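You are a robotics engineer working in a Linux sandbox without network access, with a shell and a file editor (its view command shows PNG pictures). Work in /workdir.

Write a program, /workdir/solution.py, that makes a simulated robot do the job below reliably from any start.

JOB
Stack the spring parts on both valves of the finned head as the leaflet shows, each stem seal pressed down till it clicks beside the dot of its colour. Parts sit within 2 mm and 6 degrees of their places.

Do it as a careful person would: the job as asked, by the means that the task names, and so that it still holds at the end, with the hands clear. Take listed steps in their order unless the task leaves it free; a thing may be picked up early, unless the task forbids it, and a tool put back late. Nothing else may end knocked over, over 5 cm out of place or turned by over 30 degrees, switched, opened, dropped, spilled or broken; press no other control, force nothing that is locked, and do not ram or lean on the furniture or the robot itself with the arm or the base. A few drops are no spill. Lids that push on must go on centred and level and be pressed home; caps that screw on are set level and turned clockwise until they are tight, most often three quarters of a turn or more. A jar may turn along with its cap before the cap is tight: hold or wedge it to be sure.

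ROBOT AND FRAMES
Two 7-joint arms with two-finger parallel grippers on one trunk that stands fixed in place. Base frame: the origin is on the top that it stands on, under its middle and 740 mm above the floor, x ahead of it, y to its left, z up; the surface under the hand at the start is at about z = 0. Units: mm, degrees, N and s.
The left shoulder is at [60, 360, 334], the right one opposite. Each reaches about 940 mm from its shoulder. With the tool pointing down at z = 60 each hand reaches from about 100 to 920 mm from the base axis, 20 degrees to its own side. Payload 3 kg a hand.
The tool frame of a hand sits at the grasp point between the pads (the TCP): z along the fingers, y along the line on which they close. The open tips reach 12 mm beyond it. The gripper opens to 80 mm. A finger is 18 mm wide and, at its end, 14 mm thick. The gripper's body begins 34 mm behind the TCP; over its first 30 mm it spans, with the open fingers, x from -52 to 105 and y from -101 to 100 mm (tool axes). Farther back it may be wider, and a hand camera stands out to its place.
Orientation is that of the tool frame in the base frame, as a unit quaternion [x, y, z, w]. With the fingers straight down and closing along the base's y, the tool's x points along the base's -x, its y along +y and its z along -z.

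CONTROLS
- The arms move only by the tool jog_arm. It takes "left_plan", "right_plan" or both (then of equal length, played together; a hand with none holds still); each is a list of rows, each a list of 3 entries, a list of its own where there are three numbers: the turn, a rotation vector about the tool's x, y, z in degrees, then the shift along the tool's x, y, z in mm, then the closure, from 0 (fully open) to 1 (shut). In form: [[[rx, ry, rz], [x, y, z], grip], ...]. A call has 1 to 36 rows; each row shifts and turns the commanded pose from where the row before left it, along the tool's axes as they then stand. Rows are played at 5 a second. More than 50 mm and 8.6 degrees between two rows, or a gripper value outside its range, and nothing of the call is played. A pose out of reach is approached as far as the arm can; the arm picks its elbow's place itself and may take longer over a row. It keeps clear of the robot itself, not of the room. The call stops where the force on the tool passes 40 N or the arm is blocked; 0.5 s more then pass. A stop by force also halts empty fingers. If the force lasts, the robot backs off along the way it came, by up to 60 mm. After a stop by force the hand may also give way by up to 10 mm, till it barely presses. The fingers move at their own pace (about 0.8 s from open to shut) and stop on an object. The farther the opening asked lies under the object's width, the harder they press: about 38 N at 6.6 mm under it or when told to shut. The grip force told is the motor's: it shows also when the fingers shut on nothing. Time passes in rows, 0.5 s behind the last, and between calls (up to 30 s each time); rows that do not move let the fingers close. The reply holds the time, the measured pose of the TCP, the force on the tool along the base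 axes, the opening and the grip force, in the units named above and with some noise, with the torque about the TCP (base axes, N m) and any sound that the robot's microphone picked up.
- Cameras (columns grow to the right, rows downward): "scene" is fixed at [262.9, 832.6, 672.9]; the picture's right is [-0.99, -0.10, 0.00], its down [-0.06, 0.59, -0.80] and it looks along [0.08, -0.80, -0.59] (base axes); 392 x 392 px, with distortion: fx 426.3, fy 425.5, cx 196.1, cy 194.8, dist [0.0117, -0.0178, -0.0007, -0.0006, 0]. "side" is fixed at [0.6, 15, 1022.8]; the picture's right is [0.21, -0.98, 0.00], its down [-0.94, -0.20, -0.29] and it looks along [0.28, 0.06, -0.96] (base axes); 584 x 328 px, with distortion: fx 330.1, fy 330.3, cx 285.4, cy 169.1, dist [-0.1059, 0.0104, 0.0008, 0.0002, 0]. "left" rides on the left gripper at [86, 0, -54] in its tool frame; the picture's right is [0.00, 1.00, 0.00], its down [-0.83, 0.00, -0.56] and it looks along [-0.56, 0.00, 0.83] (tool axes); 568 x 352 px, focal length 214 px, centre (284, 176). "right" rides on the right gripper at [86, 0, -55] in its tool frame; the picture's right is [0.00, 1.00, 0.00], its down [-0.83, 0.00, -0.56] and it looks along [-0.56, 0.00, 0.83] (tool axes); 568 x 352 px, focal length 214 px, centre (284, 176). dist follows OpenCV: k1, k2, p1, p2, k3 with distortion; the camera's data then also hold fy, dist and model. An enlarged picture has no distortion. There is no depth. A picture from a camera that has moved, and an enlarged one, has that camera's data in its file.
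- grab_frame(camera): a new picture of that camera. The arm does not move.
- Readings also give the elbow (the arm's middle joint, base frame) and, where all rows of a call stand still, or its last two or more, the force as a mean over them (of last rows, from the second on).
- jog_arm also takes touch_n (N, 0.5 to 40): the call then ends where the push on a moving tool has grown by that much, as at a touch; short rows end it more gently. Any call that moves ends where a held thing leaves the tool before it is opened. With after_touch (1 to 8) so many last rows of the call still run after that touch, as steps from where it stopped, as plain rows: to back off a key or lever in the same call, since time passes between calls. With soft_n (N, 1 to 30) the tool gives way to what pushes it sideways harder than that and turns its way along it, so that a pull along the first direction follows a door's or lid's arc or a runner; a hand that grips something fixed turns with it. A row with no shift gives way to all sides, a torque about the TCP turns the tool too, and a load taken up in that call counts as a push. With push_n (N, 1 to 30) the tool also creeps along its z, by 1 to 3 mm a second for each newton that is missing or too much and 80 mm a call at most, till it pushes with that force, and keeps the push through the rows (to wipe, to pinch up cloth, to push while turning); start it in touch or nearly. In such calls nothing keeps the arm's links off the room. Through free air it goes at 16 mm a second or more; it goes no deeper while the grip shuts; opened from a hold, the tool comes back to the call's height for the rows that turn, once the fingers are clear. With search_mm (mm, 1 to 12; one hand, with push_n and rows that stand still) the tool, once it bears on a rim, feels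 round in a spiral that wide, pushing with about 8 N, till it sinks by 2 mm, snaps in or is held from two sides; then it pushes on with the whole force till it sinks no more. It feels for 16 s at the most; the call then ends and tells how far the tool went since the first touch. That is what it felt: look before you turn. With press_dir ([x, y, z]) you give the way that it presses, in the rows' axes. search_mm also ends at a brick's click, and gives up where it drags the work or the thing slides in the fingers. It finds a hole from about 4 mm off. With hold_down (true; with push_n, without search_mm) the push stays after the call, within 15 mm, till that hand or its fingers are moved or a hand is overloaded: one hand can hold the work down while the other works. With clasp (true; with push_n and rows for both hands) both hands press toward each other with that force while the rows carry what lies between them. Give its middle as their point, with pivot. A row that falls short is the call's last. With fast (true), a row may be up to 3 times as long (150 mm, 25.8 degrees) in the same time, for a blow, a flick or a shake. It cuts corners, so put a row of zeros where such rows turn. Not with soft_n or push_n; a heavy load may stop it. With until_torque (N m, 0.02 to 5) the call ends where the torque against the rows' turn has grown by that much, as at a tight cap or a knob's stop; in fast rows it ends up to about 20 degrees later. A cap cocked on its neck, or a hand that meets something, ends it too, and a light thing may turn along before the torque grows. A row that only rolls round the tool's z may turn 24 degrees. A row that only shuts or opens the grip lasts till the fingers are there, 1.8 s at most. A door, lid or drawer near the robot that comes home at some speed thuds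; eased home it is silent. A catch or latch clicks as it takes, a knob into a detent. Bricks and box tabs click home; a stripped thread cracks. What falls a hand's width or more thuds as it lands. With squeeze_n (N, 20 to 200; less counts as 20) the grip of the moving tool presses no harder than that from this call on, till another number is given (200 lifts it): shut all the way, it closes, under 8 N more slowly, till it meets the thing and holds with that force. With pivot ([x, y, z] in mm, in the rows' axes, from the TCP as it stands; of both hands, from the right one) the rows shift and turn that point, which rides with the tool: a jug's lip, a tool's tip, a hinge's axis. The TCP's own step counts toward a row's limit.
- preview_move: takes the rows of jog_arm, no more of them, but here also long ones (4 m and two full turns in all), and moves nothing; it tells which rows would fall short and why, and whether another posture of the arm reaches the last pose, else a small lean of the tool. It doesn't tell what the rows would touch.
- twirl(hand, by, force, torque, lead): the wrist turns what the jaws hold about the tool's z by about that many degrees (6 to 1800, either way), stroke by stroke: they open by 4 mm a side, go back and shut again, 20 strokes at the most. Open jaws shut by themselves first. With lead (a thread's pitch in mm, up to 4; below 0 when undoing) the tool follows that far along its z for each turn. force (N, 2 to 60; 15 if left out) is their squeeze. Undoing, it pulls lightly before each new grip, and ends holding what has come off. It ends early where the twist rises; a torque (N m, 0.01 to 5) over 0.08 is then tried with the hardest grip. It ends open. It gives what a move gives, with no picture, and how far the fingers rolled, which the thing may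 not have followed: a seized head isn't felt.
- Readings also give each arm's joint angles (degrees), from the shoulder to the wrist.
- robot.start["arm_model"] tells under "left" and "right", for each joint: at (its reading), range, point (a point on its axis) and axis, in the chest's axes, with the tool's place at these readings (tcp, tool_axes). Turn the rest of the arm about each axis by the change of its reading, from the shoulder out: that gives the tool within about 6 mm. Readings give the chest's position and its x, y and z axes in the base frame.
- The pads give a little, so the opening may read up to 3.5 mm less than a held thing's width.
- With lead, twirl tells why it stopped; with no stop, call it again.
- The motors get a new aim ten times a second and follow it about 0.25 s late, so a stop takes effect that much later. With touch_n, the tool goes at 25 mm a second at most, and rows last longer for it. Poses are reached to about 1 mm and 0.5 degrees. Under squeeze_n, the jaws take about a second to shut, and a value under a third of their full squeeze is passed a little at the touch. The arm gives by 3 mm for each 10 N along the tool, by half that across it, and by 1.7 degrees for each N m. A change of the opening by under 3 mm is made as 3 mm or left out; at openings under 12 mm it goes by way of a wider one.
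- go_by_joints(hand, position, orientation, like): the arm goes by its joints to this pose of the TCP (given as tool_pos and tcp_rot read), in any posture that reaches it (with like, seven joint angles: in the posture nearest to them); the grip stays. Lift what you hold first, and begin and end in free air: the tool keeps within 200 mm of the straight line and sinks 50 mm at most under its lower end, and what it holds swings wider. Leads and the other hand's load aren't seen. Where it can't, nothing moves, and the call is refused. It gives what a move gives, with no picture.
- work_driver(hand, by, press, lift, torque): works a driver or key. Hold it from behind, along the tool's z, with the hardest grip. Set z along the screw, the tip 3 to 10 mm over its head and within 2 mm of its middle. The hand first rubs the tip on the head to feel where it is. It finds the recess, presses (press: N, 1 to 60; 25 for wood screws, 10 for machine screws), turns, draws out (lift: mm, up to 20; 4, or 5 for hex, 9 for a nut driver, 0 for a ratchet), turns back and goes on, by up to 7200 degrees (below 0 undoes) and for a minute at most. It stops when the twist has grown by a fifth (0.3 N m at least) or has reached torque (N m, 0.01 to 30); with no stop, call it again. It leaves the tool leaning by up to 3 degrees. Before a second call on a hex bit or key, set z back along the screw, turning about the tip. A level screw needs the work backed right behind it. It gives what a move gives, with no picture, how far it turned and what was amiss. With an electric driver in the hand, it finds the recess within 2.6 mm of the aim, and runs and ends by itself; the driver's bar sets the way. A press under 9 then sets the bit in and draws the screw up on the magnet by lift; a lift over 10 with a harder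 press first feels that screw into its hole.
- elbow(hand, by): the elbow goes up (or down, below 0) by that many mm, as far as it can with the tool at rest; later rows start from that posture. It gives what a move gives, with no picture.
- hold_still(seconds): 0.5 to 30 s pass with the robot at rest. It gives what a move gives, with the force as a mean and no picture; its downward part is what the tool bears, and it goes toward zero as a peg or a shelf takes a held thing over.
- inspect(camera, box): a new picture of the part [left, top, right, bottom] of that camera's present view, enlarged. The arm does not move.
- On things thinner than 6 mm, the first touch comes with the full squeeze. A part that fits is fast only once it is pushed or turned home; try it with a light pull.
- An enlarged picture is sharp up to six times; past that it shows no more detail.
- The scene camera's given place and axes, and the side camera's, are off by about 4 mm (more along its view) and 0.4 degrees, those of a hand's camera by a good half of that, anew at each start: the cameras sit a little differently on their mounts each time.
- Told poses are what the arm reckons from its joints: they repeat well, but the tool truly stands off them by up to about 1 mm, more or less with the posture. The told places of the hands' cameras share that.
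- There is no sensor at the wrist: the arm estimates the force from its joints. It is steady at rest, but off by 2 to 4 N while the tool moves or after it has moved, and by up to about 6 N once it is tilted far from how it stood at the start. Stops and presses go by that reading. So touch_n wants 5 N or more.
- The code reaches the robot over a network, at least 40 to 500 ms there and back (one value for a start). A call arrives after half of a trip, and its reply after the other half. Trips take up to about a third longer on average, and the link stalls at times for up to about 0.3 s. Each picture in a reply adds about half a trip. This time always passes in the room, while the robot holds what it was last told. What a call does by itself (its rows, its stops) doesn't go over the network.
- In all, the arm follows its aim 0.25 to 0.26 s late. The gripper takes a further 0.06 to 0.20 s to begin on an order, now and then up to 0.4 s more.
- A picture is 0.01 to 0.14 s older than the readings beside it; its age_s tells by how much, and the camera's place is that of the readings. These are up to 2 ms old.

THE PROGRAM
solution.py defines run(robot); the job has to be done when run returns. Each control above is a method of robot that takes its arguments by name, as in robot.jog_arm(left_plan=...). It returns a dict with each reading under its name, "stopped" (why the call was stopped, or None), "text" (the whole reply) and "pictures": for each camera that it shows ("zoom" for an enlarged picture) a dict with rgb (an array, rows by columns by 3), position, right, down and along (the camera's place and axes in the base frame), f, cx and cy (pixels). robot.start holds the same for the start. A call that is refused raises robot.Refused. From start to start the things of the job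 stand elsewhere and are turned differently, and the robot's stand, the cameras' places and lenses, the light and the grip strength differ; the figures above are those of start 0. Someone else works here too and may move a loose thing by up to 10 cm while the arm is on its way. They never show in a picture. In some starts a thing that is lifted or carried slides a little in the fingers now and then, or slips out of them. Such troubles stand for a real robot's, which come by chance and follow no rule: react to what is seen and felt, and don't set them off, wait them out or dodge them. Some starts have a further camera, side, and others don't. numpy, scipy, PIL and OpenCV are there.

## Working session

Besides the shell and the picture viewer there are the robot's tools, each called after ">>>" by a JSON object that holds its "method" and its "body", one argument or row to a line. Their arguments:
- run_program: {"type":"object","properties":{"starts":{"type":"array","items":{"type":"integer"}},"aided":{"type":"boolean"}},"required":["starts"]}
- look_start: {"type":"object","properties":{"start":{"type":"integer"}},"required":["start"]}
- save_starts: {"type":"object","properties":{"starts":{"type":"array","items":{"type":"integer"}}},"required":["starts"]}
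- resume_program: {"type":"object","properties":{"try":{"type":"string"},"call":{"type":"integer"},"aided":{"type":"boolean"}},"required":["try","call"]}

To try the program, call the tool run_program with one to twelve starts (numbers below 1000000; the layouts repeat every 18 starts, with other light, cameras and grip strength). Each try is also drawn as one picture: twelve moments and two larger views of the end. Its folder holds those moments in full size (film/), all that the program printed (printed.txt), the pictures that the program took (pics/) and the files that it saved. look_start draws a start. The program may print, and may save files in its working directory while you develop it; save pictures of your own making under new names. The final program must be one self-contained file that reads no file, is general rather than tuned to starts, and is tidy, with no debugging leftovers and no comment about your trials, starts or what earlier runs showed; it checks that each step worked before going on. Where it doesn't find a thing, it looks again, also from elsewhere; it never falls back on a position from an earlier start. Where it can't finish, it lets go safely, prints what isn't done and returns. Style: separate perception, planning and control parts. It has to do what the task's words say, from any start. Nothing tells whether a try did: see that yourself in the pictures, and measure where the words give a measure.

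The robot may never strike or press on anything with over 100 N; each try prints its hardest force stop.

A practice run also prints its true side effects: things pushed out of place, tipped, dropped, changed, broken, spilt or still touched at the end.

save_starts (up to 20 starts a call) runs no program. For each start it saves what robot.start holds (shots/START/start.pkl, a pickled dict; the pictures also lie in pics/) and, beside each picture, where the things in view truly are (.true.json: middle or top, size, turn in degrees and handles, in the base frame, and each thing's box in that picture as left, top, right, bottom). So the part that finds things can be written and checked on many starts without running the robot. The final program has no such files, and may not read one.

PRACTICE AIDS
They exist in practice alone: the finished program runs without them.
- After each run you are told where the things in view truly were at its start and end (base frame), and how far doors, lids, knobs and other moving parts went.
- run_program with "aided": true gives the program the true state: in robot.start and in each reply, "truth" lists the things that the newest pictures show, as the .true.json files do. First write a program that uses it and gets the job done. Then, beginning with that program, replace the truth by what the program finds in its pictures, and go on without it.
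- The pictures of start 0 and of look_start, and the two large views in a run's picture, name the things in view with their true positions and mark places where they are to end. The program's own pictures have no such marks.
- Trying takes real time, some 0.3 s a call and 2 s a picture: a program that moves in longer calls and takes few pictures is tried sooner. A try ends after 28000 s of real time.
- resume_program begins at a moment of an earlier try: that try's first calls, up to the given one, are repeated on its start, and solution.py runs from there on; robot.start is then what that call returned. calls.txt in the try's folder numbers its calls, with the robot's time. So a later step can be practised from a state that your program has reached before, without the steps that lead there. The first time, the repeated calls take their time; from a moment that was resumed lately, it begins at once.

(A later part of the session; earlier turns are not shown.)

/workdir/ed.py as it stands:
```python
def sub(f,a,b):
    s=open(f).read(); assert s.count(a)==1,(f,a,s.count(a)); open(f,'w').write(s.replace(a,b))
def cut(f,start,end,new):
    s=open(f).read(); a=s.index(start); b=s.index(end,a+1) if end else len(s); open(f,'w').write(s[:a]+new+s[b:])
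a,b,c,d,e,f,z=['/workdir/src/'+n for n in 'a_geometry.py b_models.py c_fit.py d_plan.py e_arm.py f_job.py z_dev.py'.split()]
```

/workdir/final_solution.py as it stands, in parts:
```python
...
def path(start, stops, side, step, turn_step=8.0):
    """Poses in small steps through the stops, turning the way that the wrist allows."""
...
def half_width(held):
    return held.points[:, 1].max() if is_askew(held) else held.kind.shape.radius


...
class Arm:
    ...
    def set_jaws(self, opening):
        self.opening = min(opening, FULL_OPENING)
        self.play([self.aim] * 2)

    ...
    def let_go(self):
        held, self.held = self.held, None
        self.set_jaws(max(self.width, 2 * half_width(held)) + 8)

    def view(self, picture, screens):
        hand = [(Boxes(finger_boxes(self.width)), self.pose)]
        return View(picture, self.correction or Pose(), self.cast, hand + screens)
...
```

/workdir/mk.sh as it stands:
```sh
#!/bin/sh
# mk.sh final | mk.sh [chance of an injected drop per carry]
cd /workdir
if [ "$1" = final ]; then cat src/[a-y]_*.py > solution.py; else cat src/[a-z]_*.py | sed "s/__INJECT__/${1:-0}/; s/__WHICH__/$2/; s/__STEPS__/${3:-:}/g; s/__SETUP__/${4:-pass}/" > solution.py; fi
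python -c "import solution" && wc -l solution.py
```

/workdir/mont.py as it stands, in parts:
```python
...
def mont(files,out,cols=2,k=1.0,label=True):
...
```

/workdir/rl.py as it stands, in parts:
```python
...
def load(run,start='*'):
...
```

>>> {"method": "resume_program", "body": {
  "try": "runs/069_start316",
  "call": 202
}}

```text
start 316: the program ran to its end; ended at 285 s after 0 calls; force stops 1, the hardest at 40 N; side effects: inlet stem seal is still touched; picture: runs/073_start316/film.png
truly, at the start (base frame, mm): finned head middle [306.0, -11.0, 54.0], turned 73.0 degrees; spring seat middle [222.0, 155.0, 16.0], turned -90.0 degrees; inner spring middle [221.0, -211.0, 23.0], turned -80.0 degrees; outer spring middle [233.0, -280.0, 25.0], turned -80.0 degrees; spring retainer middle [222.0, 265.0, 16.0], turned -90.0 degrees; spring seat middle [278.0, 155.0, 16.0], turned -90.0 degrees; inner spring middle [276.0, -201.0, 23.0], turned -80.0 degrees; outer spring middle [288.0, -270.0, 25.0], turned -80.0 degrees; spring retainer middle [278.0, 265.0, 16.0], turned -90.0 degrees; spring leaflet middle [528.0, -74.0, 133.0], turned -81.0 degrees; seal tray middle [250.0, 210.0, 9.0], turned -90.0 degrees
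truly, at the end (base frame, mm): finned head middle [306.0, -11.0, 54.0], turned 73.0 degrees; spring seat middle [297.0, -39.0, 61.0], turned -120.0 degrees; inner spring middle [221.0, -211.0, 23.0], turned -80.0 degrees; outer spring middle [233.0, -280.0, 25.0], turned -80.0 degrees; spring retainer middle [222.0, 264.0, 16.0], turned -90.0 degrees; spring seat middle [314.0, 17.0, 61.0], turned -135.0 degrees; inner spring middle [276.0, -201.0, 23.0], turned -80.0 degrees; outer spring middle [288.0, -270.0, 25.0], turned -80.0 degrees; spring retainer middle [278.0, 264.0, 16.0], turned -90.0 degrees; green stem seal middle [297.0, -39.0, 72.0], turned -90.0 degrees; red stem seal middle [314.0, 17.0, 71.0], turned -89.0 degrees; spring tray middle [255.0, -240.0, 8.0], turned -80.0 degrees; spring leaflet middle [528.0, -74.0, 133.0], turned -81.0 degrees; seal tray middle [250.0, 209.0, 9.0], turned -90.0 degrees
stopped in row 2 (right hand): the force on the tool changed by as much as was asked; the commanded pose now lies on the row's line, as far along as the tool got [296.2, -38.3, 80.7] [1.1, 0.5, 2.5] None
```

>>> {"method": "resume_program", "body": {
  "try": "runs/069_start316",
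  "call": 201
}}

```text
start 316: the program ran to its end; ended at 282 s after 0 calls; force stops 1, the hardest at 40 N; side effects: inlet stem seal is still touched; picture: runs/074_start316/film.png
truly, at the start (base frame, mm): finned head middle [306.0, -11.0, 54.0], turned 73.0 degrees; spring seat middle [222.0, 155.0, 16.0], turned -90.0 degrees; inner spring middle [221.0, -211.0, 23.0], turned -80.0 degrees; outer spring middle [233.0, -280.0, 25.0], turned -80.0 degrees; spring retainer middle [222.0, 265.0, 16.0], turned -90.0 degrees; spring seat middle [278.0, 155.0, 16.0], turned -90.0 degrees; inner spring middle [276.0, -201.0, 23.0], turned -80.0 degrees; outer spring middle [288.0, -270.0, 25.0], turned -80.0 degrees; spring retainer middle [278.0, 265.0, 16.0], turned -90.0 degrees; spring leaflet middle [528.0, -74.0, 133.0], turned -81.0 degrees; seal tray middle [250.0, 210.0, 9.0], turned -90.0 degrees
truly, at the end (base frame, mm): finned head middle [306.0, -11.0, 54.0], turned 73.0 degrees; spring seat middle [297.0, -39.0, 61.0], turned -120.0 degrees; inner spring middle [221.0, -211.0, 23.0], turned -80.0 degrees; outer spring middle [233.0, -280.0, 25.0], turned -80.0 degrees; spring retainer middle [222.0, 264.0, 16.0], turned -90.0 degrees; spring seat middle [314.0, 17.0, 61.0], turned -135.0 degrees; inner spring middle [276.0, -201.0, 23.0], turned -80.0 degrees; outer spring middle [288.0, -270.0, 25.0], turned -80.0 degrees; spring retainer middle [278.0, 264.0, 16.0], turned -90.0 degrees; green stem seal middle [297.0, -39.0, 105.0], turned -90.0 degrees; red stem seal middle [314.0, 17.0, 71.0], turned -89.0 degrees; spring leaflet middle [528.0, -74.0, 133.0], turned -81.0 degrees; spring tray middle [255.0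, -240.0, 8.0], turned -80.0 degrees; seal tray middle [250.0, 209.0, 9.0], turned -90.0 degrees
None [296.3, -38.5, 113.2] [0.8, -0.6, -0.7] None
```

>>> {"method": "resume_program", "body": {
  "try": "runs/069_start316",
  "call": 173
}}

```text
start 316: the program ran to its end; ended at 242 s after 0 calls; force stops 0; side effects: exhaust stem seal is still touched; picture: runs/075_start316/film.png
truly, at the start (base frame, mm): finned head middle [306.0, -11.0, 54.0], turned 73.0 degrees; spring seat middle [222.0, 155.0, 16.0], turned -90.0 degrees; inner spring middle [221.0, -211.0, 23.0], turned -80.0 degrees; outer spring middle [233.0, -280.0, 25.0], turned -80.0 degrees; spring retainer middle [222.0, 265.0, 16.0], turned -90.0 degrees; spring seat middle [278.0, 155.0, 16.0], turned -90.0 degrees; inner spring middle [276.0, -201.0, 23.0], turned -80.0 degrees; outer spring middle [288.0, -270.0, 25.0], turned -80.0 degrees; spring retainer middle [278.0, 265.0, 16.0], turned -90.0 degrees; spring leaflet middle [528.0, -74.0, 133.0], turned -81.0 degrees; seal tray middle [250.0, 210.0, 9.0], turned -90.0 degrees
truly, at the end (base frame, mm): finned head middle [306.0, -11.0, 54.0], turned 73.0 degrees; spring seat middle [297.0, -39.0, 61.0], turned -120.0 degrees; outer spring middle [233.0, -280.0, 25.0], turned -80.0 degrees; spring retainer middle [222.0, 265.0, 16.0], turned -90.0 degrees; spring seat middle [314.0, 16.0, 61.0], turned -135.0 degrees; outer spring middle [288.0, -270.0, 25.0], turned -80.0 degrees; spring retainer middle [278.0, 265.0, 16.0], turned -90.0 degrees; green stem seal middle [222.0, 210.0, 11.0], turned -90.0 degrees; red stem seal middle [314.0, 16.0, 71.0], turned -89.0 degrees; seal tray middle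 [250.0, 210.0, 9.0], turned -90.0 degrees; spring leaflet middle [528.0, -74.0, 133.0], turned -81.0 degrees; spring tray middle [255.0, -240.0, 8.0], turned -80.0 degrees
None [313.0, 16.6, 78.3] [4.1, 0.0, -1.3] None
```

>>> {"method": "resume_program", "body": {
  "try": "runs/069_start316",
  "call": 187
}}

```text
start 316: the program ran to its end; ended at 263 s after 0 calls; force stops 1, the hardest at 40 N; side effects: none; picture: runs/076_start316/film.png
truly, at the start (base frame, mm): finned head middle [306.0, -11.0, 54.0], turned 73.0 degrees; spring seat middle [222.0, 155.0, 16.0], turned -90.0 degrees; inner spring middle [221.0, -211.0, 23.0], turned -80.0 degrees; outer spring middle [233.0, -280.0, 25.0], turned -80.0 degrees; spring retainer middle [222.0, 265.0, 16.0], turned -90.0 degrees; spring seat middle [278.0, 155.0, 16.0], turned -90.0 degrees; inner spring middle [276.0, -201.0, 23.0], turned -80.0 degrees; outer spring middle [288.0, -270.0, 25.0], turned -80.0 degrees; spring retainer middle [278.0, 265.0, 16.0], turned -90.0 degrees; spring leaflet middle [528.0, -74.0, 133.0], turned -81.0 degrees; seal tray middle [250.0, 210.0, 9.0], turned -90.0 degrees
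truly, at the end (base frame, mm): finned head middle [306.0, -11.0, 54.0], turned 73.0 degrees; spring retainer middle [222.0, 265.0, 16.0], turned -90.0 degrees; spring retainer middle [278.0, 265.0, 16.0], turned -90.0 degrees; green stem seal middle [222.0, 210.0, 11.0], turned -90.0 degrees; seal tray middle [250.0, 210.0, 9.0], turned -90.0 degrees; spring leaflet middle [528.0, -74.0, 133.0], turned -81.0 degrees
None [220.8, 209.9, 19.4] [-0.8, -1.2, 0.9] None
```

>>> {"method": "resume_program", "body": {
  "try": "runs/069_start316",
  "call": 175
}}

```text
start 316: the program ran to its end; ended at 245 s after 0 calls; force stops 1, the hardest at 40 N; side effects: none; picture: runs/077_start316/film.png
truly, at the start (base frame, mm): finned head middle [306.0, -11.0, 54.0], turned 73.0 degrees; spring seat middle [222.0, 155.0, 16.0], turned -90.0 degrees; inner spring middle [221.0, -211.0, 23.0], turned -80.0 degrees; outer spring middle [233.0, -280.0, 25.0], turned -80.0 degrees; spring retainer middle [222.0, 265.0, 16.0], turned -90.0 degrees; spring seat middle [278.0, 155.0, 16.0], turned -90.0 degrees; inner spring middle [276.0, -201.0, 23.0], turned -80.0 degrees; outer spring middle [288.0, -270.0, 25.0], turned -80.0 degrees; spring retainer middle [278.0, 265.0, 16.0], turned -90.0 degrees; spring leaflet middle [528.0, -74.0, 133.0], turned -81.0 degrees; seal tray middle [250.0, 210.0, 9.0], turned -90.0 degrees
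truly, at the end (base frame, mm): finned head middle [306.0, -11.0, 54.0], turned 73.0 degrees; spring seat middle [297.0, -39.0, 61.0], turned -120.0 degrees; inner spring middle [221.0, -211.0, 23.0], turned -80.0 degrees; outer spring middle [233.0, -280.0, 25.0], turned -80.0 degrees; spring retainer middle [222.0, 265.0, 16.0], turned -90.0 degrees; spring seat middle [314.0, 17.0, 61.0], turned -135.0 degrees; inner spring middle [276.0, -201.0, 23.0], turned -80.0 degrees; outer spring middle [288.0, -270.0, 25.0], turned -80.0 degrees; spring retainer middle [278.0, 265.0, 16.0], turned -90.0 degrees; green stem seal middle [222.0, 210.0, 11.0], turned -90.0 degrees; red stem seal middle [314.0, 17.0, 71.0], turned -89.0 degrees; spring leaflet middle [528.0, -74.0, 133.0], turned -81.0 degrees; seal tray middle [250.0, 210.0, 9.0], turned -90.0 degrees; spring tray middle [255.0, -240.0, 8.0], turned -80.0 degrees
None [312.6, 16.0, 158.4] [0.3, 0.8, -1.5] None
```

>>> {"method": "resume_program", "body": {
  "try": "runs/069_start316",
  "call": 174
}}

```text
start 316: the program ran to its end; ended at 243 s after 0 calls; force stops 1, the hardest at 40 N; side effects: none; picture: runs/078_start316/film.png
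truly, at the start (base frame, mm): finned head middle [306.0, -11.0, 54.0], turned 73.0 degrees; spring seat middle [222.0, 155.0, 16.0], turned -90.0 degrees; inner spring middle [221.0, -211.0, 23.0], turned -80.0 degrees; outer spring middle [233.0, -280.0, 25.0], turned -80.0 degrees; spring retainer middle [222.0, 265.0, 16.0], turned -90.0 degrees; spring seat middle [278.0, 155.0, 16.0], turned -90.0 degrees; inner spring middle [276.0, -201.0, 23.0], turned -80.0 degrees; outer spring middle [288.0, -270.0, 25.0], turned -80.0 degrees; spring retainer middle [278.0, 265.0, 16.0], turned -90.0 degrees; spring leaflet middle [528.0, -74.0, 133.0], turned -81.0 degrees; seal tray middle [250.0, 210.0, 9.0], turned -90.0 degrees
truly, at the end (base frame, mm): finned head middle [306.0, -11.0, 54.0], turned 73.0 degrees; spring seat middle [297.0, -39.0, 61.0], turned -120.0 degrees; outer spring middle [233.0, -280.0, 25.0], turned -80.0 degrees; spring retainer middle [222.0, 265.0, 16.0], turned -90.0 degrees; spring seat middle [314.0, 17.0, 61.0], turned -135.0 degrees; outer spring middle [288.0, -270.0, 25.0], turned -80.0 degrees; spring retainer middle [278.0, 265.0, 16.0], turned -90.0 degrees; green stem seal middle [222.0, 210.0, 11.0], turned -90.0 degrees; red stem seal middle [314.0, 17.0, 71.0], turned -89.0 degrees; seal tray middle [250.0, 210.0, 9.0], turned -90.0 degrees; spring leaflet middle [528.0, -74.0, 133.0], turned -81.0 degrees; spring tray middle [255.0, -240.0, 8.0], turned -80.0 degrees
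stopped in row 1 (right hand): the force on the tool passed its limit at 40 N (the readings are from after the stop); the commanded pose is now the measured one [312.6, 15.6, 78.1] [-1.1, 0.1, -0.7] None
```

```bash
cd /workdir && cat > solution.py <<'E'
def run(robot):
    s = robot.start
    print("after the stop", s["right_grip_width"], s["right_gripper_force"])
    r = robot.jog_arm(right_plan=[[[0, 0, 0], [0, 0, 0], 1 - 23 / 80]] * 2)
    print("again", r["stopped"], r["right_grip_width"], r["right_contact_force"])
E
```

```text
(no output)
```

>>> {"method": "resume_program", "body": {
  "try": "runs/069_start316",
  "call": 174
}}

```text
start 316: the program ran to its end; ended at 245 s after 1 calls; force stops 1, the hardest at 40 N; side effects: none; picture: runs/079_start316/film.png
truly, at the start (base frame, mm): finned head middle [306.0, -11.0, 54.0], turned 73.0 degrees; spring seat middle [222.0, 155.0, 16.0], turned -90.0 degrees; inner spring middle [221.0, -211.0, 23.0], turned -80.0 degrees; outer spring middle [233.0, -280.0, 25.0], turned -80.0 degrees; spring retainer middle [222.0, 265.0, 16.0], turned -90.0 degrees; spring seat middle [278.0, 155.0, 16.0], turned -90.0 degrees; inner spring middle [276.0, -201.0, 23.0], turned -80.0 degrees; outer spring middle [288.0, -270.0, 25.0], turned -80.0 degrees; spring retainer middle [278.0, 265.0, 16.0], turned -90.0 degrees; spring leaflet middle [528.0, -74.0, 133.0], turned -81.0 degrees; seal tray middle [250.0, 210.0, 9.0], turned -90.0 degrees
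truly, at the end (base frame, mm): finned head middle [306.0, -11.0, 54.0], turned 73.0 degrees; spring seat middle [297.0, -39.0, 61.0], turned -120.0 degrees; outer spring middle [233.0, -280.0, 25.0], turned -80.0 degrees; spring retainer middle [222.0, 265.0, 16.0], turned -90.0 degrees; spring seat middle [314.0, 17.0, 61.0], turned -135.0 degrees; outer spring middle [288.0, -270.0, 25.0], turned -80.0 degrees; spring retainer middle [278.0, 265.0, 16.0], turned -90.0 degrees; green stem seal middle [222.0, 210.0, 11.0], turned -90.0 degrees; red stem seal middle [314.0, 17.0, 71.0], turned -89.0 degrees; seal tray middle [250.0, 210.0, 9.0], turned -90.0 degrees; spring leaflet middle [528.0, -74.0, 133.0], turned -81.0 degrees; spring tray middle [255.0, -240.0, 8.0], turned -80.0 degrees
after the stop 18.9 0.0
again None 23.1 [-1.0, 0.2, -0.7]
```

```bash
cd /workdir && python - <<'E'
from ed import *
sub(e,'''        held, self.held = self.held, None
        self.set_jaws(max(self.width, 2 * half_width(held)) + 8)
''','''        held, self.held = self.held, None
        self.set_jaws(max(self.width, 2 * half_width(held)) + 8)
        if self.stopped:                        # a stop halts the fingers, too
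            self.set_jaws(self.opening)
''')
E
./mk.sh final && diff final_solution.py solution.py; md5sum solution.py; awk 'length>120' solution.py | wc -l
```

```text
2016 solution.py
1553a1554,1555
>         if self.stopped:                        # a stop halts the fingers, too
>             self.set_jaws(self.opening)
6b146a94e805e4da45bdb150ab67f2d7  solution.py
0
```

>>> {"method": "run_program", "body": {
  "starts": [324,325,326,327,328,329,330,331,332,333,334,335],
  "aided": false
}}

```text
start 324: the program ran to its end; ended at 561 s after 442 calls; force stops 0; side effects: none; picture: runs/080_start324/film.png
truly, at the start (base frame, mm): finned head middle [193.0, 26.0, 54.0], turned 162.0 degrees; spring seat middle [222.0, 205.0, 16.0], turned -90.0 degrees; inner spring middle [229.0, -141.0, 23.0], turned -98.0 degrees; outer spring middle [220.0, -210.0, 25.0], turned -98.0 degrees; spring retainer middle [222.0, 315.0, 16.0], turned -90.0 degrees; spring seat middle [278.0, 205.0, 16.0], turned -90.0 degrees; inner spring middle [285.0, -149.0, 23.0], turned -98.0 degrees; outer spring middle [275.0, -218.0, 25.0], turned -98.0 degrees; spring retainer middle [278.0, 315.0, 16.0], turned -90.0 degrees; green stem seal middle [222.0, 260.0, 11.0], turned -90.0 degrees; red stem seal middle [278.0, 260.0, 11.0], turned -90.0 degrees; spring leaflet middle [516.0, 94.0, 133.0], turned -73.0 degrees; spring tray middle [252.0, -179.0, 8.0], turned -98.0 degrees; seal tray middle [250.0, 260.0, 9.0], turned -90.0 degrees
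truly, at the end (base frame, mm): finned head middle [267.0, 7.0, 54.0], turned 163.0 degrees; spring seat middle [295.0, -2.0, 61.0], turned -105.0 degrees; inner spring middle [239.0, 16.0, 81.0], turned -67.0 degrees; outer spring middle [240.0, 16.0, 81.0], turned -37.0 degrees; spring retainer middle [295.0, -2.0, 99.0], turned -75.0 degrees; spring seat middle [240.0, 16.0, 61.0], turned -105.0 degrees; inner spring middle [295.0, -2.0, 81.0], turned -127.0 degrees; outer spring middle [295.0, -2.0, 81.0], turned -142.0 degrees; spring retainer middle [240.0, 15.0, 99.0], turned -91.0 degrees; green stem seal middle [295.0, -2.0, 71.0], turned -75.0 degrees; red stem seal middle [240.0, 15.0, 71.0], turned -75.0 degrees; spring leaflet middle [516.0, 94.0, 133.0], turned -73.0 degrees; spring tray middle [252.0, -179.0, 8.0], turned -98.0 degrees; seal tray middle [250.0, 259.0, 9.0], turned -90.0 degrees
Looking again: the head isn't where it was

start 325: the program ran to its end; ended at 558 s after 407 calls; force stops 0; side effects: none; picture: runs/080_start325/film.png
truly, at the start (base frame, mm): finned head middle [283.0, -3.0, 54.0], turned 54.0 degrees; spring seat middle [272.0, 155.0, 16.0], turned -90.0 degrees; inner spring middle [259.0, -226.0, 23.0], turned -93.0 degrees; outer spring middle [255.0, -295.0, 25.0], turned -93.0 degrees; spring retainer middle [272.0, 265.0, 16.0], turned -90.0 degrees; spring seat middle [328.0, 155.0, 16.0], turned -90.0 degrees; inner spring middle [315.0, -229.0, 23.0], turned -93.0 degrees; outer spring middle [311.0, -298.0, 25.0], turned -93.0 degrees; spring retainer middle [328.0, 265.0, 16.0], turned -90.0 degrees; green stem seal middle [272.0, 210.0, 11.0], turned -90.0 degrees; red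 stem seal middle [328.0, 210.0, 11.0], turned -90.0 degrees; spring leaflet middle [556.0, -34.0, 133.0], turned -75.0 degrees; spring tray middle [285.0, -262.0, 8.0], turned -93.0 degrees; seal tray middle [300.0, 210.0, 9.0], turned -90.0 degrees
truly, at the end (base frame, mm): finned head middle [282.0, -3.0, 54.0], turned 55.0 degrees; spring seat middle [299.0, 20.0, 61.0], turned -45.0 degrees; inner spring middle [299.0, 21.0, 81.0], turned -93.0 degrees; outer spring middle [299.0, 21.0, 81.0], turned -63.0 degrees; spring retainer middle [299.0, 20.0, 99.0], turned -90.0 degrees; spring seat middle [266.0, -27.0, 61.0], turned -16.0 degrees; inner spring middle [266.0, -27.0, 81.0], turned -63.0 degrees; outer spring middle [266.0, -28.0, 81.0], turned -63.0 degrees; spring retainer middle [266.0, -27.0, 99.0], turned -90.0 degrees; green stem seal middle [266.0, -27.0, 71.0], turned -76.0 degrees; red stem seal middle [299.0, 20.0, 71.0], turned -90.0 degrees; spring leaflet middle [556.0, -34.0, 133.0], turned -75.0 degrees; seal tray middle [299.0, 208.0, 9.0], turned -90.0 degrees; spring tray middle [284.0, -263.0, 8.0], turned -93.0 degrees

start 326: the program ran to its end; ended at 465 s after 396 calls; force stops 0; side effects: none; picture: runs/080_start326/film.png
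truly, at the start (base frame, mm): finned head middle [314.0, 0.0, 54.0], turned -151.0 degrees; spring seat middle [272.0, 155.0, 16.0], turned -90.0 degrees; inner spring middle [270.0, -237.0, 23.0], turned -80.0 degrees; outer spring middle [282.0, -306.0, 25.0], turned -80.0 degrees; spring retainer middle [272.0, 265.0, 16.0], turned -90.0 degrees; spring seat middle [328.0, 155.0, 16.0], turned -90.0 degrees; inner spring middle [325.0, -227.0, 23.0], turned -80.0 degrees; outer spring middle [337.0, -296.0, 25.0], turned -80.0 degrees; spring retainer middle [328.0, 265.0, 16.0], turned -90.0 degrees; green stem seal middle [272.0, 210.0, 11.0], turned -90.0 degrees; red stem seal middle [328.0, 210.0, 11.0], turned -90.0 degrees; spring leaflet middle [548.0, -49.0, 133.0], turned -88.0 degrees; seal tray middle [300.0, 210.0, 9.0], turned -90.0 degrees; spring tray middle [304.0, -267.0, 8.0], turned -80.0 degrees
truly, at the end (base frame, mm): finned head middle [313.0, 0.0, 54.0], turned -151.0 degrees; spring seat middle [339.0, 14.0, 61.0], turned -75.0 degrees; inner spring middle [339.0, 14.0, 81.0], turned -107.0 degrees; outer spring middle [338.0, 14.0, 81.0], turned -124.0 degrees; spring retainer middle [339.0, 14.0, 99.0], turned -91.0 degrees; spring seat middle [288.0, -14.0, 61.0], turned -75.0 degrees; inner spring middle [288.0, -14.0, 81.0], turned -95.0 degrees; outer spring middle [288.0, -14.0, 81.0], turned -79.0 degrees; spring retainer middle [288.0, -14.0, 99.0], turned -90.0 degrees; green stem seal middle [339.0, 14.0, 71.0], turned -75.0 degrees; red stem seal middle [288.0, -14.0, 71.0], turned -75.0 degrees; spring leaflet middle [548.0, -49.0, 133.0], turned -88.0 degrees; seal tray middle [300.0, 210.0, 9.0], turned -90.0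 degrees; spring tray middle [303.0, -266.0, 8.0], turned -80.0 degrees

start 327: the program ran to its end; ended at 550 s after 415 calls; force stops 0; side effects: none; picture: runs/080_start327/film.png
truly, at the start (base frame, mm): finned head middle [321.0, -95.0, 54.0], turned -22.0 degrees; spring seat middle [276.0, 55.0, 16.0], turned -87.0 degrees; inner spring middle [270.0, -305.0, 23.0], turned -76.0 degrees; outer spring middle [287.0, -373.0, 25.0], turned -76.0 degrees; spring retainer middle [271.0, 165.0, 16.0], turned -87.0 degrees; spring seat middle [332.0, 58.0, 16.0], turned -87.0 degrees; inner spring middle [325.0, -291.0, 23.0], turned -76.0 degrees; outer spring middle [342.0, -359.0, 25.0], turned -76.0 degrees; spring retainer middle [327.0, 167.0, 16.0], turned -87.0 degrees; green stem seal middle [273.0, 110.0, 11.0], turned -87.0 degrees; red stem seal middle [329.0, 112.0, 11.0], turned -87.0 degrees; spring leaflet middle [561.0, -68.0, 133.0], turned -80.0 degrees; spring tray middle [306.0, -332.0, 8.0], turned -76.0 degrees
truly, at the end (base frame, mm): finned head middle [321.0, -95.0, 54.0], turned -22.0 degrees; spring seat middle [294.0, -84.0, 61.0], turned -44.0 degrees; inner spring middle [294.0, -84.0, 81.0], turned -75.0 degrees; outer spring middle [294.0, -84.0, 81.0], turned -76.0 degrees; spring retainer middle [294.0, -84.0, 99.0], turned -89.0 degrees; spring seat middle [348.0, -106.0, 61.0], turned -104.0 degrees; inner spring middle [348.0, -106.0, 81.0], turned -75.0 degrees; outer spring middle [348.0, -106.0, 81.0], turned -76.0 degrees; spring retainer middle [348.0, -106.0, 99.0], turned -73.0 degrees; green stem seal middle [294.0, -84.0, 71.0], turned -102.0 degrees; red stem seal middle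 [348.0, -106.0, 71.0], turned -90.0 degrees; seal tray middle [302.0, 111.0, 9.0], turned -88.0 degrees; spring leaflet middle [561.0, -68.0, 133.0], turned -80.0 degrees

start 328: the program ran to its end; ended at 522 s after 407 calls; force stops 0; side effects: none; picture: runs/080_start328/film.png
truly, at the start (base frame, mm): finned head middle [261.0, -9.0, 54.0], turned -10.0 degrees; spring seat middle [272.0, 155.0, 16.0], turned -90.0 degrees; inner spring middle [284.0, -232.0, 23.0], turned -79.0 degrees; outer spring middle [297.0, -301.0, 25.0], turned -79.0 degrees; spring retainer middle [272.0, 265.0, 16.0], turned -90.0 degrees; spring seat middle [328.0, 155.0, 16.0], turned -90.0 degrees; inner spring middle [339.0, -221.0, 23.0], turned -79.0 degrees; outer spring middle [352.0, -290.0, 25.0], turned -79.0 degrees; spring retainer middle [328.0, 265.0, 16.0], turned -90.0 degrees; green stem seal middle [272.0, 210.0, 11.0], turned -90.0 degrees; red stem seal middle [328.0, 210.0, 11.0], turned -90.0 degrees; spring leaflet middle [574.0, 79.0, 133.0], turned -87.0 degrees; spring tray middle [318.0, -261.0, 8.0], turned -79.0 degrees; seal tray middle [300.0, 210.0, 9.0], turned -90.0 degrees
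truly, at the end (base frame, mm): finned head middle [261.0, -10.0, 54.0], turned -10.0 degrees; spring seat middle [290.0, -15.0, 61.0], turned -105.0 degrees; inner spring middle [290.0, -15.0, 81.0], turned -78.0 degrees; outer spring middle [290.0, -15.0, 81.0], turned -78.0 degrees; spring retainer middle [290.0, -15.0, 99.0], turned -75.0 degrees; spring seat middle [233.0, -5.0, 61.0], turned -135.0 degrees; inner spring middle [233.0, -5.0, 81.0], turned -75.0 degrees; outer spring middle [233.0, -5.0, 81.0], turned -78.0 degrees; spring retainer middle [233.0, -5.0, 99.0], turned -90.0 degrees; green stem seal middle [233.0, -4.0, 71.0], turned -91.0 degrees; red stem seal middle [290.0, -15.0, 71.0], turned -89.0 degrees; spring leaflet middle [574.0, 79.0, 133.0], turned -87.0 degrees; seal tray middle [300.0, 210.0, 9.0], turned -90.0 degrees; spring tray middle [318.0, -261.0, 8.0], turned -79.0 degrees

start 329: the program ran to its end; ended at 602 s after 469 calls; force stops 0; side effects: none; picture: runs/080_start329/film.png
truly, at the start (base frame, mm): finned head middle [310.0, 2.0, 54.0], turned 107.0 degrees; spring seat middle [272.0, 155.0, 16.0], turned -90.0 degrees; inner spring middle [247.0, -188.0, 23.0], turned -87.0 degrees; outer spring middle [251.0, -258.0, 25.0], turned -87.0 degrees; spring retainer middle [272.0, 265.0, 16.0], turned -90.0 degrees; spring seat middle [328.0, 155.0, 16.0], turned -90.0 degrees; inner spring middle [303.0, -185.0, 23.0], turned -87.0 degrees; outer spring middle [307.0, -255.0, 25.0], turned -87.0 degrees; spring retainer middle [328.0, 265.0, 16.0], turned -90.0 degrees; green stem seal middle [272.0, 210.0, 11.0], turned -90.0 degrees; red stem seal middle [328.0, 210.0, 11.0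], turned -90.0 degrees; spring leaflet middle [565.0, -86.0, 133.0], turned -92.0 degrees; spring tray middle [277.0, -222.0, 8.0], turned -87.0 degrees
truly, at the end (base frame, mm): finned head middle [310.0, 2.0, 54.0], turned 107.0 degrees; spring seat middle [319.0, -25.0, 61.0], turned -90.0 degrees; inner spring middle [319.0, -25.0, 81.0], turned -58.0 degrees; outer spring middle [318.0, -25.0, 81.0], turned -43.0 degrees; spring retainer middle [319.0, -25.0, 99.0], turned -90.0 degrees; spring seat middle [302.0, 30.0, 61.0], turned -150.0 degrees; inner spring middle [302.0, 30.0, 81.0], turned -89.0 degrees; outer spring middle [301.0, 29.0, 81.0], turned -118.0 degrees; spring retainer middle [302.0, 30.0, 99.0], turned -90.0 degrees; green stem seal middle [319.0, -26.0, 71.0], turned -63.0 degrees; red stem seal middle [302.0, 30.0, 71.0], turned -135.0 degrees; spring leaflet middle [565.0, -86.0, 133.0], turned -92.0 degrees; seal tray middle [300.0, 209.0, 9.0], turned -90.0 degrees; spring tray middle [277.0, -221.0, 8.0], turned -87.0 degrees
Looking again: the green stem seal slipped out of the fingers
Looking again: the outer spring isn't seen in its place

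start 330: the program ran to its end; ended at 635 s after 413 calls; force stops 0; side effects: none; picture: runs/080_start330/film.png
truly, at the start (base frame, mm): finned head middle [309.0, -42.0, 54.0], turned 90.0 degrees; spring seat middle [222.0, 105.0, 16.0], turned -90.0 degrees; inner spring middle [229.0, -308.0, 23.0], turned -55.0 degrees; outer spring middle [270.0, -365.0, 25.0], turned -55.0 degrees; spring retainer middle [222.0, 215.0, 16.0], turned -90.0 degrees; spring seat middle [278.0, 105.0, 16.0], turned -90.0 degrees; inner spring middle [275.0, -275.0, 23.0], turned -55.0 degrees; outer spring middle [316.0, -333.0, 25.0], turned -55.0 degrees; spring retainer middle [278.0, 215.0, 16.0], turned -90.0 degrees; green stem seal middle [222.0, 160.0, 11.0], turned -90.0 degrees; red stem seal middle [278.0, 160.0, 11.0], turned -90.0 degrees; spring leaflet middle [536.0, -36.0, 133.0], turned -100.0 degrees; spring tray middle [272.0, -320.0, 8.0], turned -55.0 degrees; seal tray middle [250.0, 160.0, 9.0], turned -90.0 degrees
truly, at the end (base frame, mm): finned head middle [308.0, -42.0, 54.0], turned 90.0 degrees; spring seat middle [308.0, -71.0, 61.0], turned -89.0 degrees; inner spring middle [308.0, -71.0, 81.0], turned -84.0 degrees; outer spring middle [308.0, -71.0, 81.0], turned -9.0 degrees; spring retainer middle [308.0, -71.0, 99.0], turned -90.0 degrees; spring seat middle [308.0, -13.0, 61.0], turned -120.0 degrees; inner spring middle [308.0, -12.0, 81.0], turned -55.0 degrees; outer spring middle [308.0, -13.0, 81.0], turned -25.0 degrees; spring retainer middle [308.0, -13.0, 99.0], turned -90.0 degrees; green stem seal middle [308.0, -71.0, 71.0], turned -90.0 degrees; red stem seal middle [308.0, -13.0,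 71.0], turned -90.0 degrees; spring leaflet middle [536.0, -36.0, 133.0], turned -100.0 degrees; seal tray middle [250.0, 160.0, 9.0], turned -90.0 degrees

start 331: the program ran to its end; ended at 510 s after 420 calls; force stops 0; side effects: none; picture: runs/080_start331/film.png
truly, at the start (base frame, mm): finned head middle [282.0, -105.0, 54.0], turned 3.0 degrees; spring seat middle [272.0, 55.0, 16.0], turned -90.0 degrees; inner spring middle [260.0, -275.0, 23.0], turned -94.0 degrees; outer spring middle [255.0, -344.0, 25.0], turned -94.0 degrees; spring retainer middle [272.0, 165.0, 16.0], turned -90.0 degrees; spring seat middle [328.0, 55.0, 16.0], turned -90.0 degrees; inner spring middle [316.0, -279.0, 23.0], turned -94.0 degrees; outer spring middle [311.0, -348.0, 25.0], turned -94.0 degrees; spring retainer middle [328.0, 165.0, 16.0], turned -90.0 degrees; green stem seal middle [272.0, 110.0, 11.0], turned -90.0 degrees; red stem seal middle [328.0, 110.0, 11.0], turned -90.0 degrees; spring leaflet middle [521.0, -174.0, 133.0], turned -83.0 degrees; spring tray middle [285.0, -311.0, 8.0], turned -94.0 degrees
truly, at the end (base frame, mm): finned head middle [281.0, -105.0, 54.0], turned 3.0 degrees; spring seat middle [310.0, -104.0, 61.0], turned 180.0 degrees; inner spring middle [310.0, -104.0, 81.0], turned -95.0 degrees; outer spring middle [311.0, -104.0, 81.0], turned -95.0 degrees; spring retainer middle [310.0, -104.0, 99.0], turned -91.0 degrees; spring seat middle [252.0, -107.0, 61.0], turned -150.0 degrees; inner spring middle [252.0, -107.0, 81.0], turned -94.0 degrees; outer spring middle [252.0, -107.0, 81.0], turned -94.0 degrees; spring retainer middle [252.0, -107.0, 99.0], turned -90.0 degrees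; green stem seal middle [252.0, -107.0, 71.0], turned -90.0 degrees; red stem seal middle [310.0, -104.0, 71.0], turned -90.0 degrees; seal tray middle [299.0, 109.0, 9.0], turned -90.0 degrees; spring leaflet middle [521.0, -174.0, 133.0], turned -83.0 degrees

start 332: the program ran to its end; ended at 514 s after 417 calls; force stops 0; side effects: none; picture: runs/080_start332/film.png
truly, at the start (base frame, mm): finned head middle [259.0, 8.0, 54.0], turned 72.0 degrees; spring seat middle [272.0, 155.0, 16.0], turned -90.0 degrees; inner spring middle [253.0, -178.0, 23.0], turned -93.0 degrees; outer spring middle [249.0, -248.0, 25.0], turned -93.0 degrees; spring retainer middle [272.0, 265.0, 16.0], turned -90.0 degrees; spring seat middle [328.0, 155.0, 16.0], turned -90.0 degrees; inner spring middle [309.0, -181.0, 23.0], turned -93.0 degrees; outer spring middle [305.0, -251.0, 25.0], turned -93.0 degrees; spring retainer middle [328.0, 265.0, 16.0], turned -90.0 degrees; green stem seal middle [272.0, 210.0, 11.0], turned -90.0 degrees; red stem seal middle [328.0, 210.0, 11.0], turned -90.0 degrees; spring leaflet middle [564.0, -18.0, 133.0], turned -94.0 degrees; seal tray middle [300.0, 210.0, 9.0], turned -90.0 degrees
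truly, at the end (base frame, mm): finned head middle [259.0, 8.0, 54.0], turned 72.0 degrees; spring seat middle [267.0, 36.0, 61.0], turned -15.0 degrees; inner spring middle [267.0, 36.0, 81.0], turned -91.0 degrees; outer spring middle [267.0, 36.0, 81.0], turned -62.0 degrees; spring retainer middle [267.0, 36.0, 99.0], turned -90.0 degrees; spring seat middle [249.0, -19.0, 61.0], turned -75.0 degrees; inner spring middle [250.0, -19.0, 81.0], turned -94.0 degrees; outer spring middle [249.0, -19.0, 81.0], turned -47.0 degrees; spring retainer middle [249.0, -19.0, 99.0], turned -90.0 degrees; green stem seal middle [250.0, -20.0, 71.0], turned -90.0 degrees; red stem seal middle [267.0, 36.0, 71.0], turned -90.0 degrees; spring leaflet middle [564.0, -18.0, 133.0], turned -94.0 degrees; seal tray middle [300.0, 210.0, 9.0], turned -90.0 degrees; spring tray middle [279.0, -215.0, 8.0], turned -93.0 degrees

start 333: the program ran to its end; ended at 598 s after 518 calls; force stops 0; side effects: none; picture: runs/080_start333/film.png
truly, at the start (base frame, mm): finned head middle [171.0, -98.0, 54.0], turned -166.0 degrees; spring seat middle [222.0, 55.0, 16.0], turned -90.0 degrees; inner spring middle [225.0, -312.0, 23.0], turned -101.0 degrees; outer spring middle [212.0, -381.0, 25.0], turned -101.0 degrees; spring retainer middle [222.0, 165.0, 16.0], turned -90.0 degrees; spring seat middle [278.0, 55.0, 16.0], turned -90.0 degrees; inner spring middle [280.0, -323.0, 23.0], turned -101.0 degrees; outer spring middle [267.0, -392.0, 25.0], turned -101.0 degrees; spring retainer middle [278.0, 165.0, 16.0], turned -90.0 degrees; green stem seal middle [222.0, 110.0, 11.0], turned -90.0 degrees; red stem seal middle [278.0, 110.0, 11.0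], turned -90.0 degrees; spring leaflet middle [541.0, -98.0, 133.0], turned -86.0 degrees; spring tray middle [246.0, -352.0, 8.0], turned -101.0 degrees; seal tray middle [250.0, 110.0, 9.0], turned -90.0 degrees
truly, at the end (base frame, mm): finned head middle [171.0, -99.0, 54.0], turned -166.0 degrees; spring seat middle [143.0, -106.0, 61.0], turned 15.0 degrees; inner spring middle [142.0, -106.0, 81.0], turned -148.0 degrees; outer spring middle [143.0, -107.0, 81.0], turned 3.0 degrees; spring retainer middle [142.0, -107.0, 99.0], turned -88.0 degrees; spring seat middle [199.0, -92.0, 61.0], turned -76.0 degrees; inner spring middle [199.0, -92.0, 81.0], turned -101.0 degrees; outer spring middle [199.0, -93.0, 81.0], turned -145.0 degrees; spring retainer middle [199.0, -92.0, 99.0], turned -90.0 degrees; green stem seal middle [199.0, -92.0, 71.0], turned -91.0 degrees; red stem seal middle [143.0, -106.0, 71.0], turned -91.0 degrees; seal tray middle [250.0, 109.0, 9.0], turned -90.0 degrees; spring leaflet middle [541.0, -98.0, 133.0], turned -86.0 degrees

start 334: the program ran to its end; ended at 592 s after 405 calls; force stops 0; side effects: none; picture: runs/080_start334/film.png
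truly, at the start (base frame, mm): finned head middle [306.0, -11.0, 54.0], turned 73.0 degrees; spring seat middle [222.0, 155.0, 16.0], turned -90.0 degrees; inner spring middle [221.0, -211.0, 23.0], turned -80.0 degrees; outer spring middle [233.0, -280.0, 25.0], turned -80.0 degrees; spring retainer middle [222.0, 265.0, 16.0], turned -90.0 degrees; spring seat middle [278.0, 155.0, 16.0], turned -90.0 degrees; inner spring middle [276.0, -201.0, 23.0], turned -80.0 degrees; outer spring middle [288.0, -270.0, 25.0], turned -80.0 degrees; spring retainer middle [278.0, 265.0, 16.0], turned -90.0 degrees; green stem seal middle [222.0, 210.0, 11.0], turned -90.0 degrees; red stem seal middle [278.0, 210.0, 11.0], turned -90.0 degrees; spring leaflet middle [528.0, -74.0, 133.0], turned -81.0 degrees; spring tray middle [255.0, -240.0, 8.0], turned -80.0 degrees
truly, at the end (base frame, mm): finned head middle [305.0, -12.0, 54.0], turned 73.0 degrees; spring seat middle [297.0, -39.0, 61.0], turned -150.0 degrees; inner spring middle [297.0, -39.0, 81.0], turned -50.0 degrees; outer spring middle [297.0, -39.0, 81.0], turned -35.0 degrees; spring retainer middle [297.0, -39.0, 99.0], turned -91.0 degrees; spring seat middle [314.0, 16.0, 61.0], turned -135.0 degrees; inner spring middle [314.0, 16.0, 81.0], turned -80.0 degrees; outer spring middle [314.0, 16.0, 81.0], turned -80.0 degrees; spring retainer middle [314.0, 16.0, 99.0], turned -90.0 degrees; green stem seal middle [297.0, -40.0, 71.0], turned -90.0 degrees; red stem seal middle [314.0, 16.0, 71.0], turned -90.0 degrees; spring leaflet middle [528.0, -74.0, 133.0], turned -81.0 degrees; seal tray middle [250.0, 210.0, 9.0], turned -90.0 degrees; spring tray middle [255.0, -240.0, 8.0], turned -80.0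 degrees

start 335: the program ran to its end; ended at 621 s after 415 calls; force stops 0; side effects: none; picture: runs/080_start335/film.png
truly, at the start (base frame, mm): finned head middle [326.0, -25.0, 54.0], turned 31.0 degrees; spring seat middle [261.0, 157.0, 16.0], turned -92.0 degrees; inner spring middle [272.0, -199.0, 23.0], turned -110.0 degrees; outer spring middle [249.0, -265.0, 25.0], turned -110.0 degrees; spring retainer middle [265.0, 267.0, 16.0], turned -92.0 degrees; spring seat middle [317.0, 155.0, 16.0], turned -92.0 degrees; inner spring middle [325.0, -218.0, 23.0], turned -110.0 degrees; outer spring middle [301.0, -284.0, 25.0], turned -110.0 degrees; spring retainer middle [321.0, 265.0, 16.0], turned -92.0 degrees; spring leaflet middle [561.0, 57.0, 133.0], turned -87.0 degrees; seal tray middle [291.0, 211.0, 9.0], turned -92.0 degrees
truly, at the end (base frame, mm): finned head middle [325.0, -25.0, 54.0], turned 31.0 degrees; spring seat middle [301.0, -40.0, 61.0], turned -32.0 degrees; inner spring middle [350.0, -10.0, 81.0], turned -108.0 degrees; outer spring middle [350.0, -10.0, 81.0], turned -109.0 degrees; spring retainer middle [301.0, -40.0, 99.0], turned -101.0 degrees; spring seat middle [350.0, -10.0, 61.0], turned -137.0 degrees; inner spring middle [301.0, -40.0, 81.0], turned -106.0 degrees; outer spring middle [301.0, -40.0, 81.0], turned -94.0 degrees; spring retainer middle [350.0, -10.0, 99.0], turned -92.0 degrees; green stem seal middle [301.0, -40.0, 71.0], turned -88.0 degrees; red stem seal middle [350.0, -10.0, 71.0], turned -91.0 degrees; spring leaflet middle [561.0, 57.0, 133.0], turned -87.0 degrees; seal tray middle [290.0, 210.0, 9.0], turned -92.0 degrees; spring tray middle [287.0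, -242.0, 8.0], turned -110.0 degrees
```

```bash
cd /workdir && python - <<'E'
import glob,os,cv2,mont,json,numpy as np
def num(f): return int(os.path.basename(f).split('_')[0])
def pics(s,k='*_zoom'):
    return sorted(glob.glob(f'/workdir/runs/080_start{s}/pics/{k}.png'),key=num)
ims=[]
for s in range(324,336):
    im=cv2.imread(pics(s)[-2]); cv2.putText(im,str(s),(5,28),0,1,(0,0,255),2); ims.append(im)
mont.mont(ims,'/tmp/m.png',4,0.55)
for s in (324,329):
    print(s,[(num(f),*np.round(json.load(open(f[:-4]+'.json'))['position']).astype(int).tolist()) for f in pics(s,'*') if num(f)>0 and (s==324 and num(f)<70 or s==329 and 'zoom' not in f)])
E
md5sum solution.py
```

```text
324 [(14, 220, -1, 434), (15, 220, -1, 434), (20, 109, 24, 367), (25, 280, 32, 368), (29, 280, 32, 213), (38, 220, 0, 434), (39, 220, 0, 434), (44, 185, 7, 369), (49, 355, 13, 369), (53, 355, 14, 214), (58, 285, 90, 214), (63, 184, 6, 214)]
329 [(14, 222, 0, 434), (55, 220, 1, 434), (88, 221, 0, 434), (241, 220, 0, 434), (306, 221, 0, 433), (401, 221, -1, 435), (456, 221, 1, 434)]
6b146a94e805e4da45bdb150ab67f2d7  solution.py
```

View /tmp/m.png

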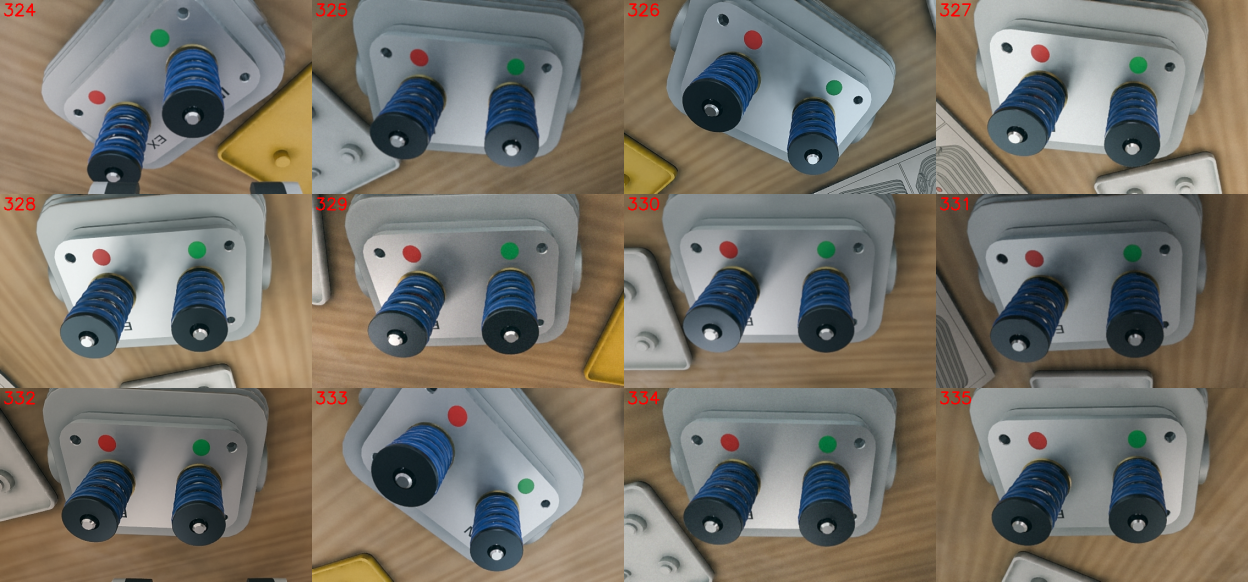

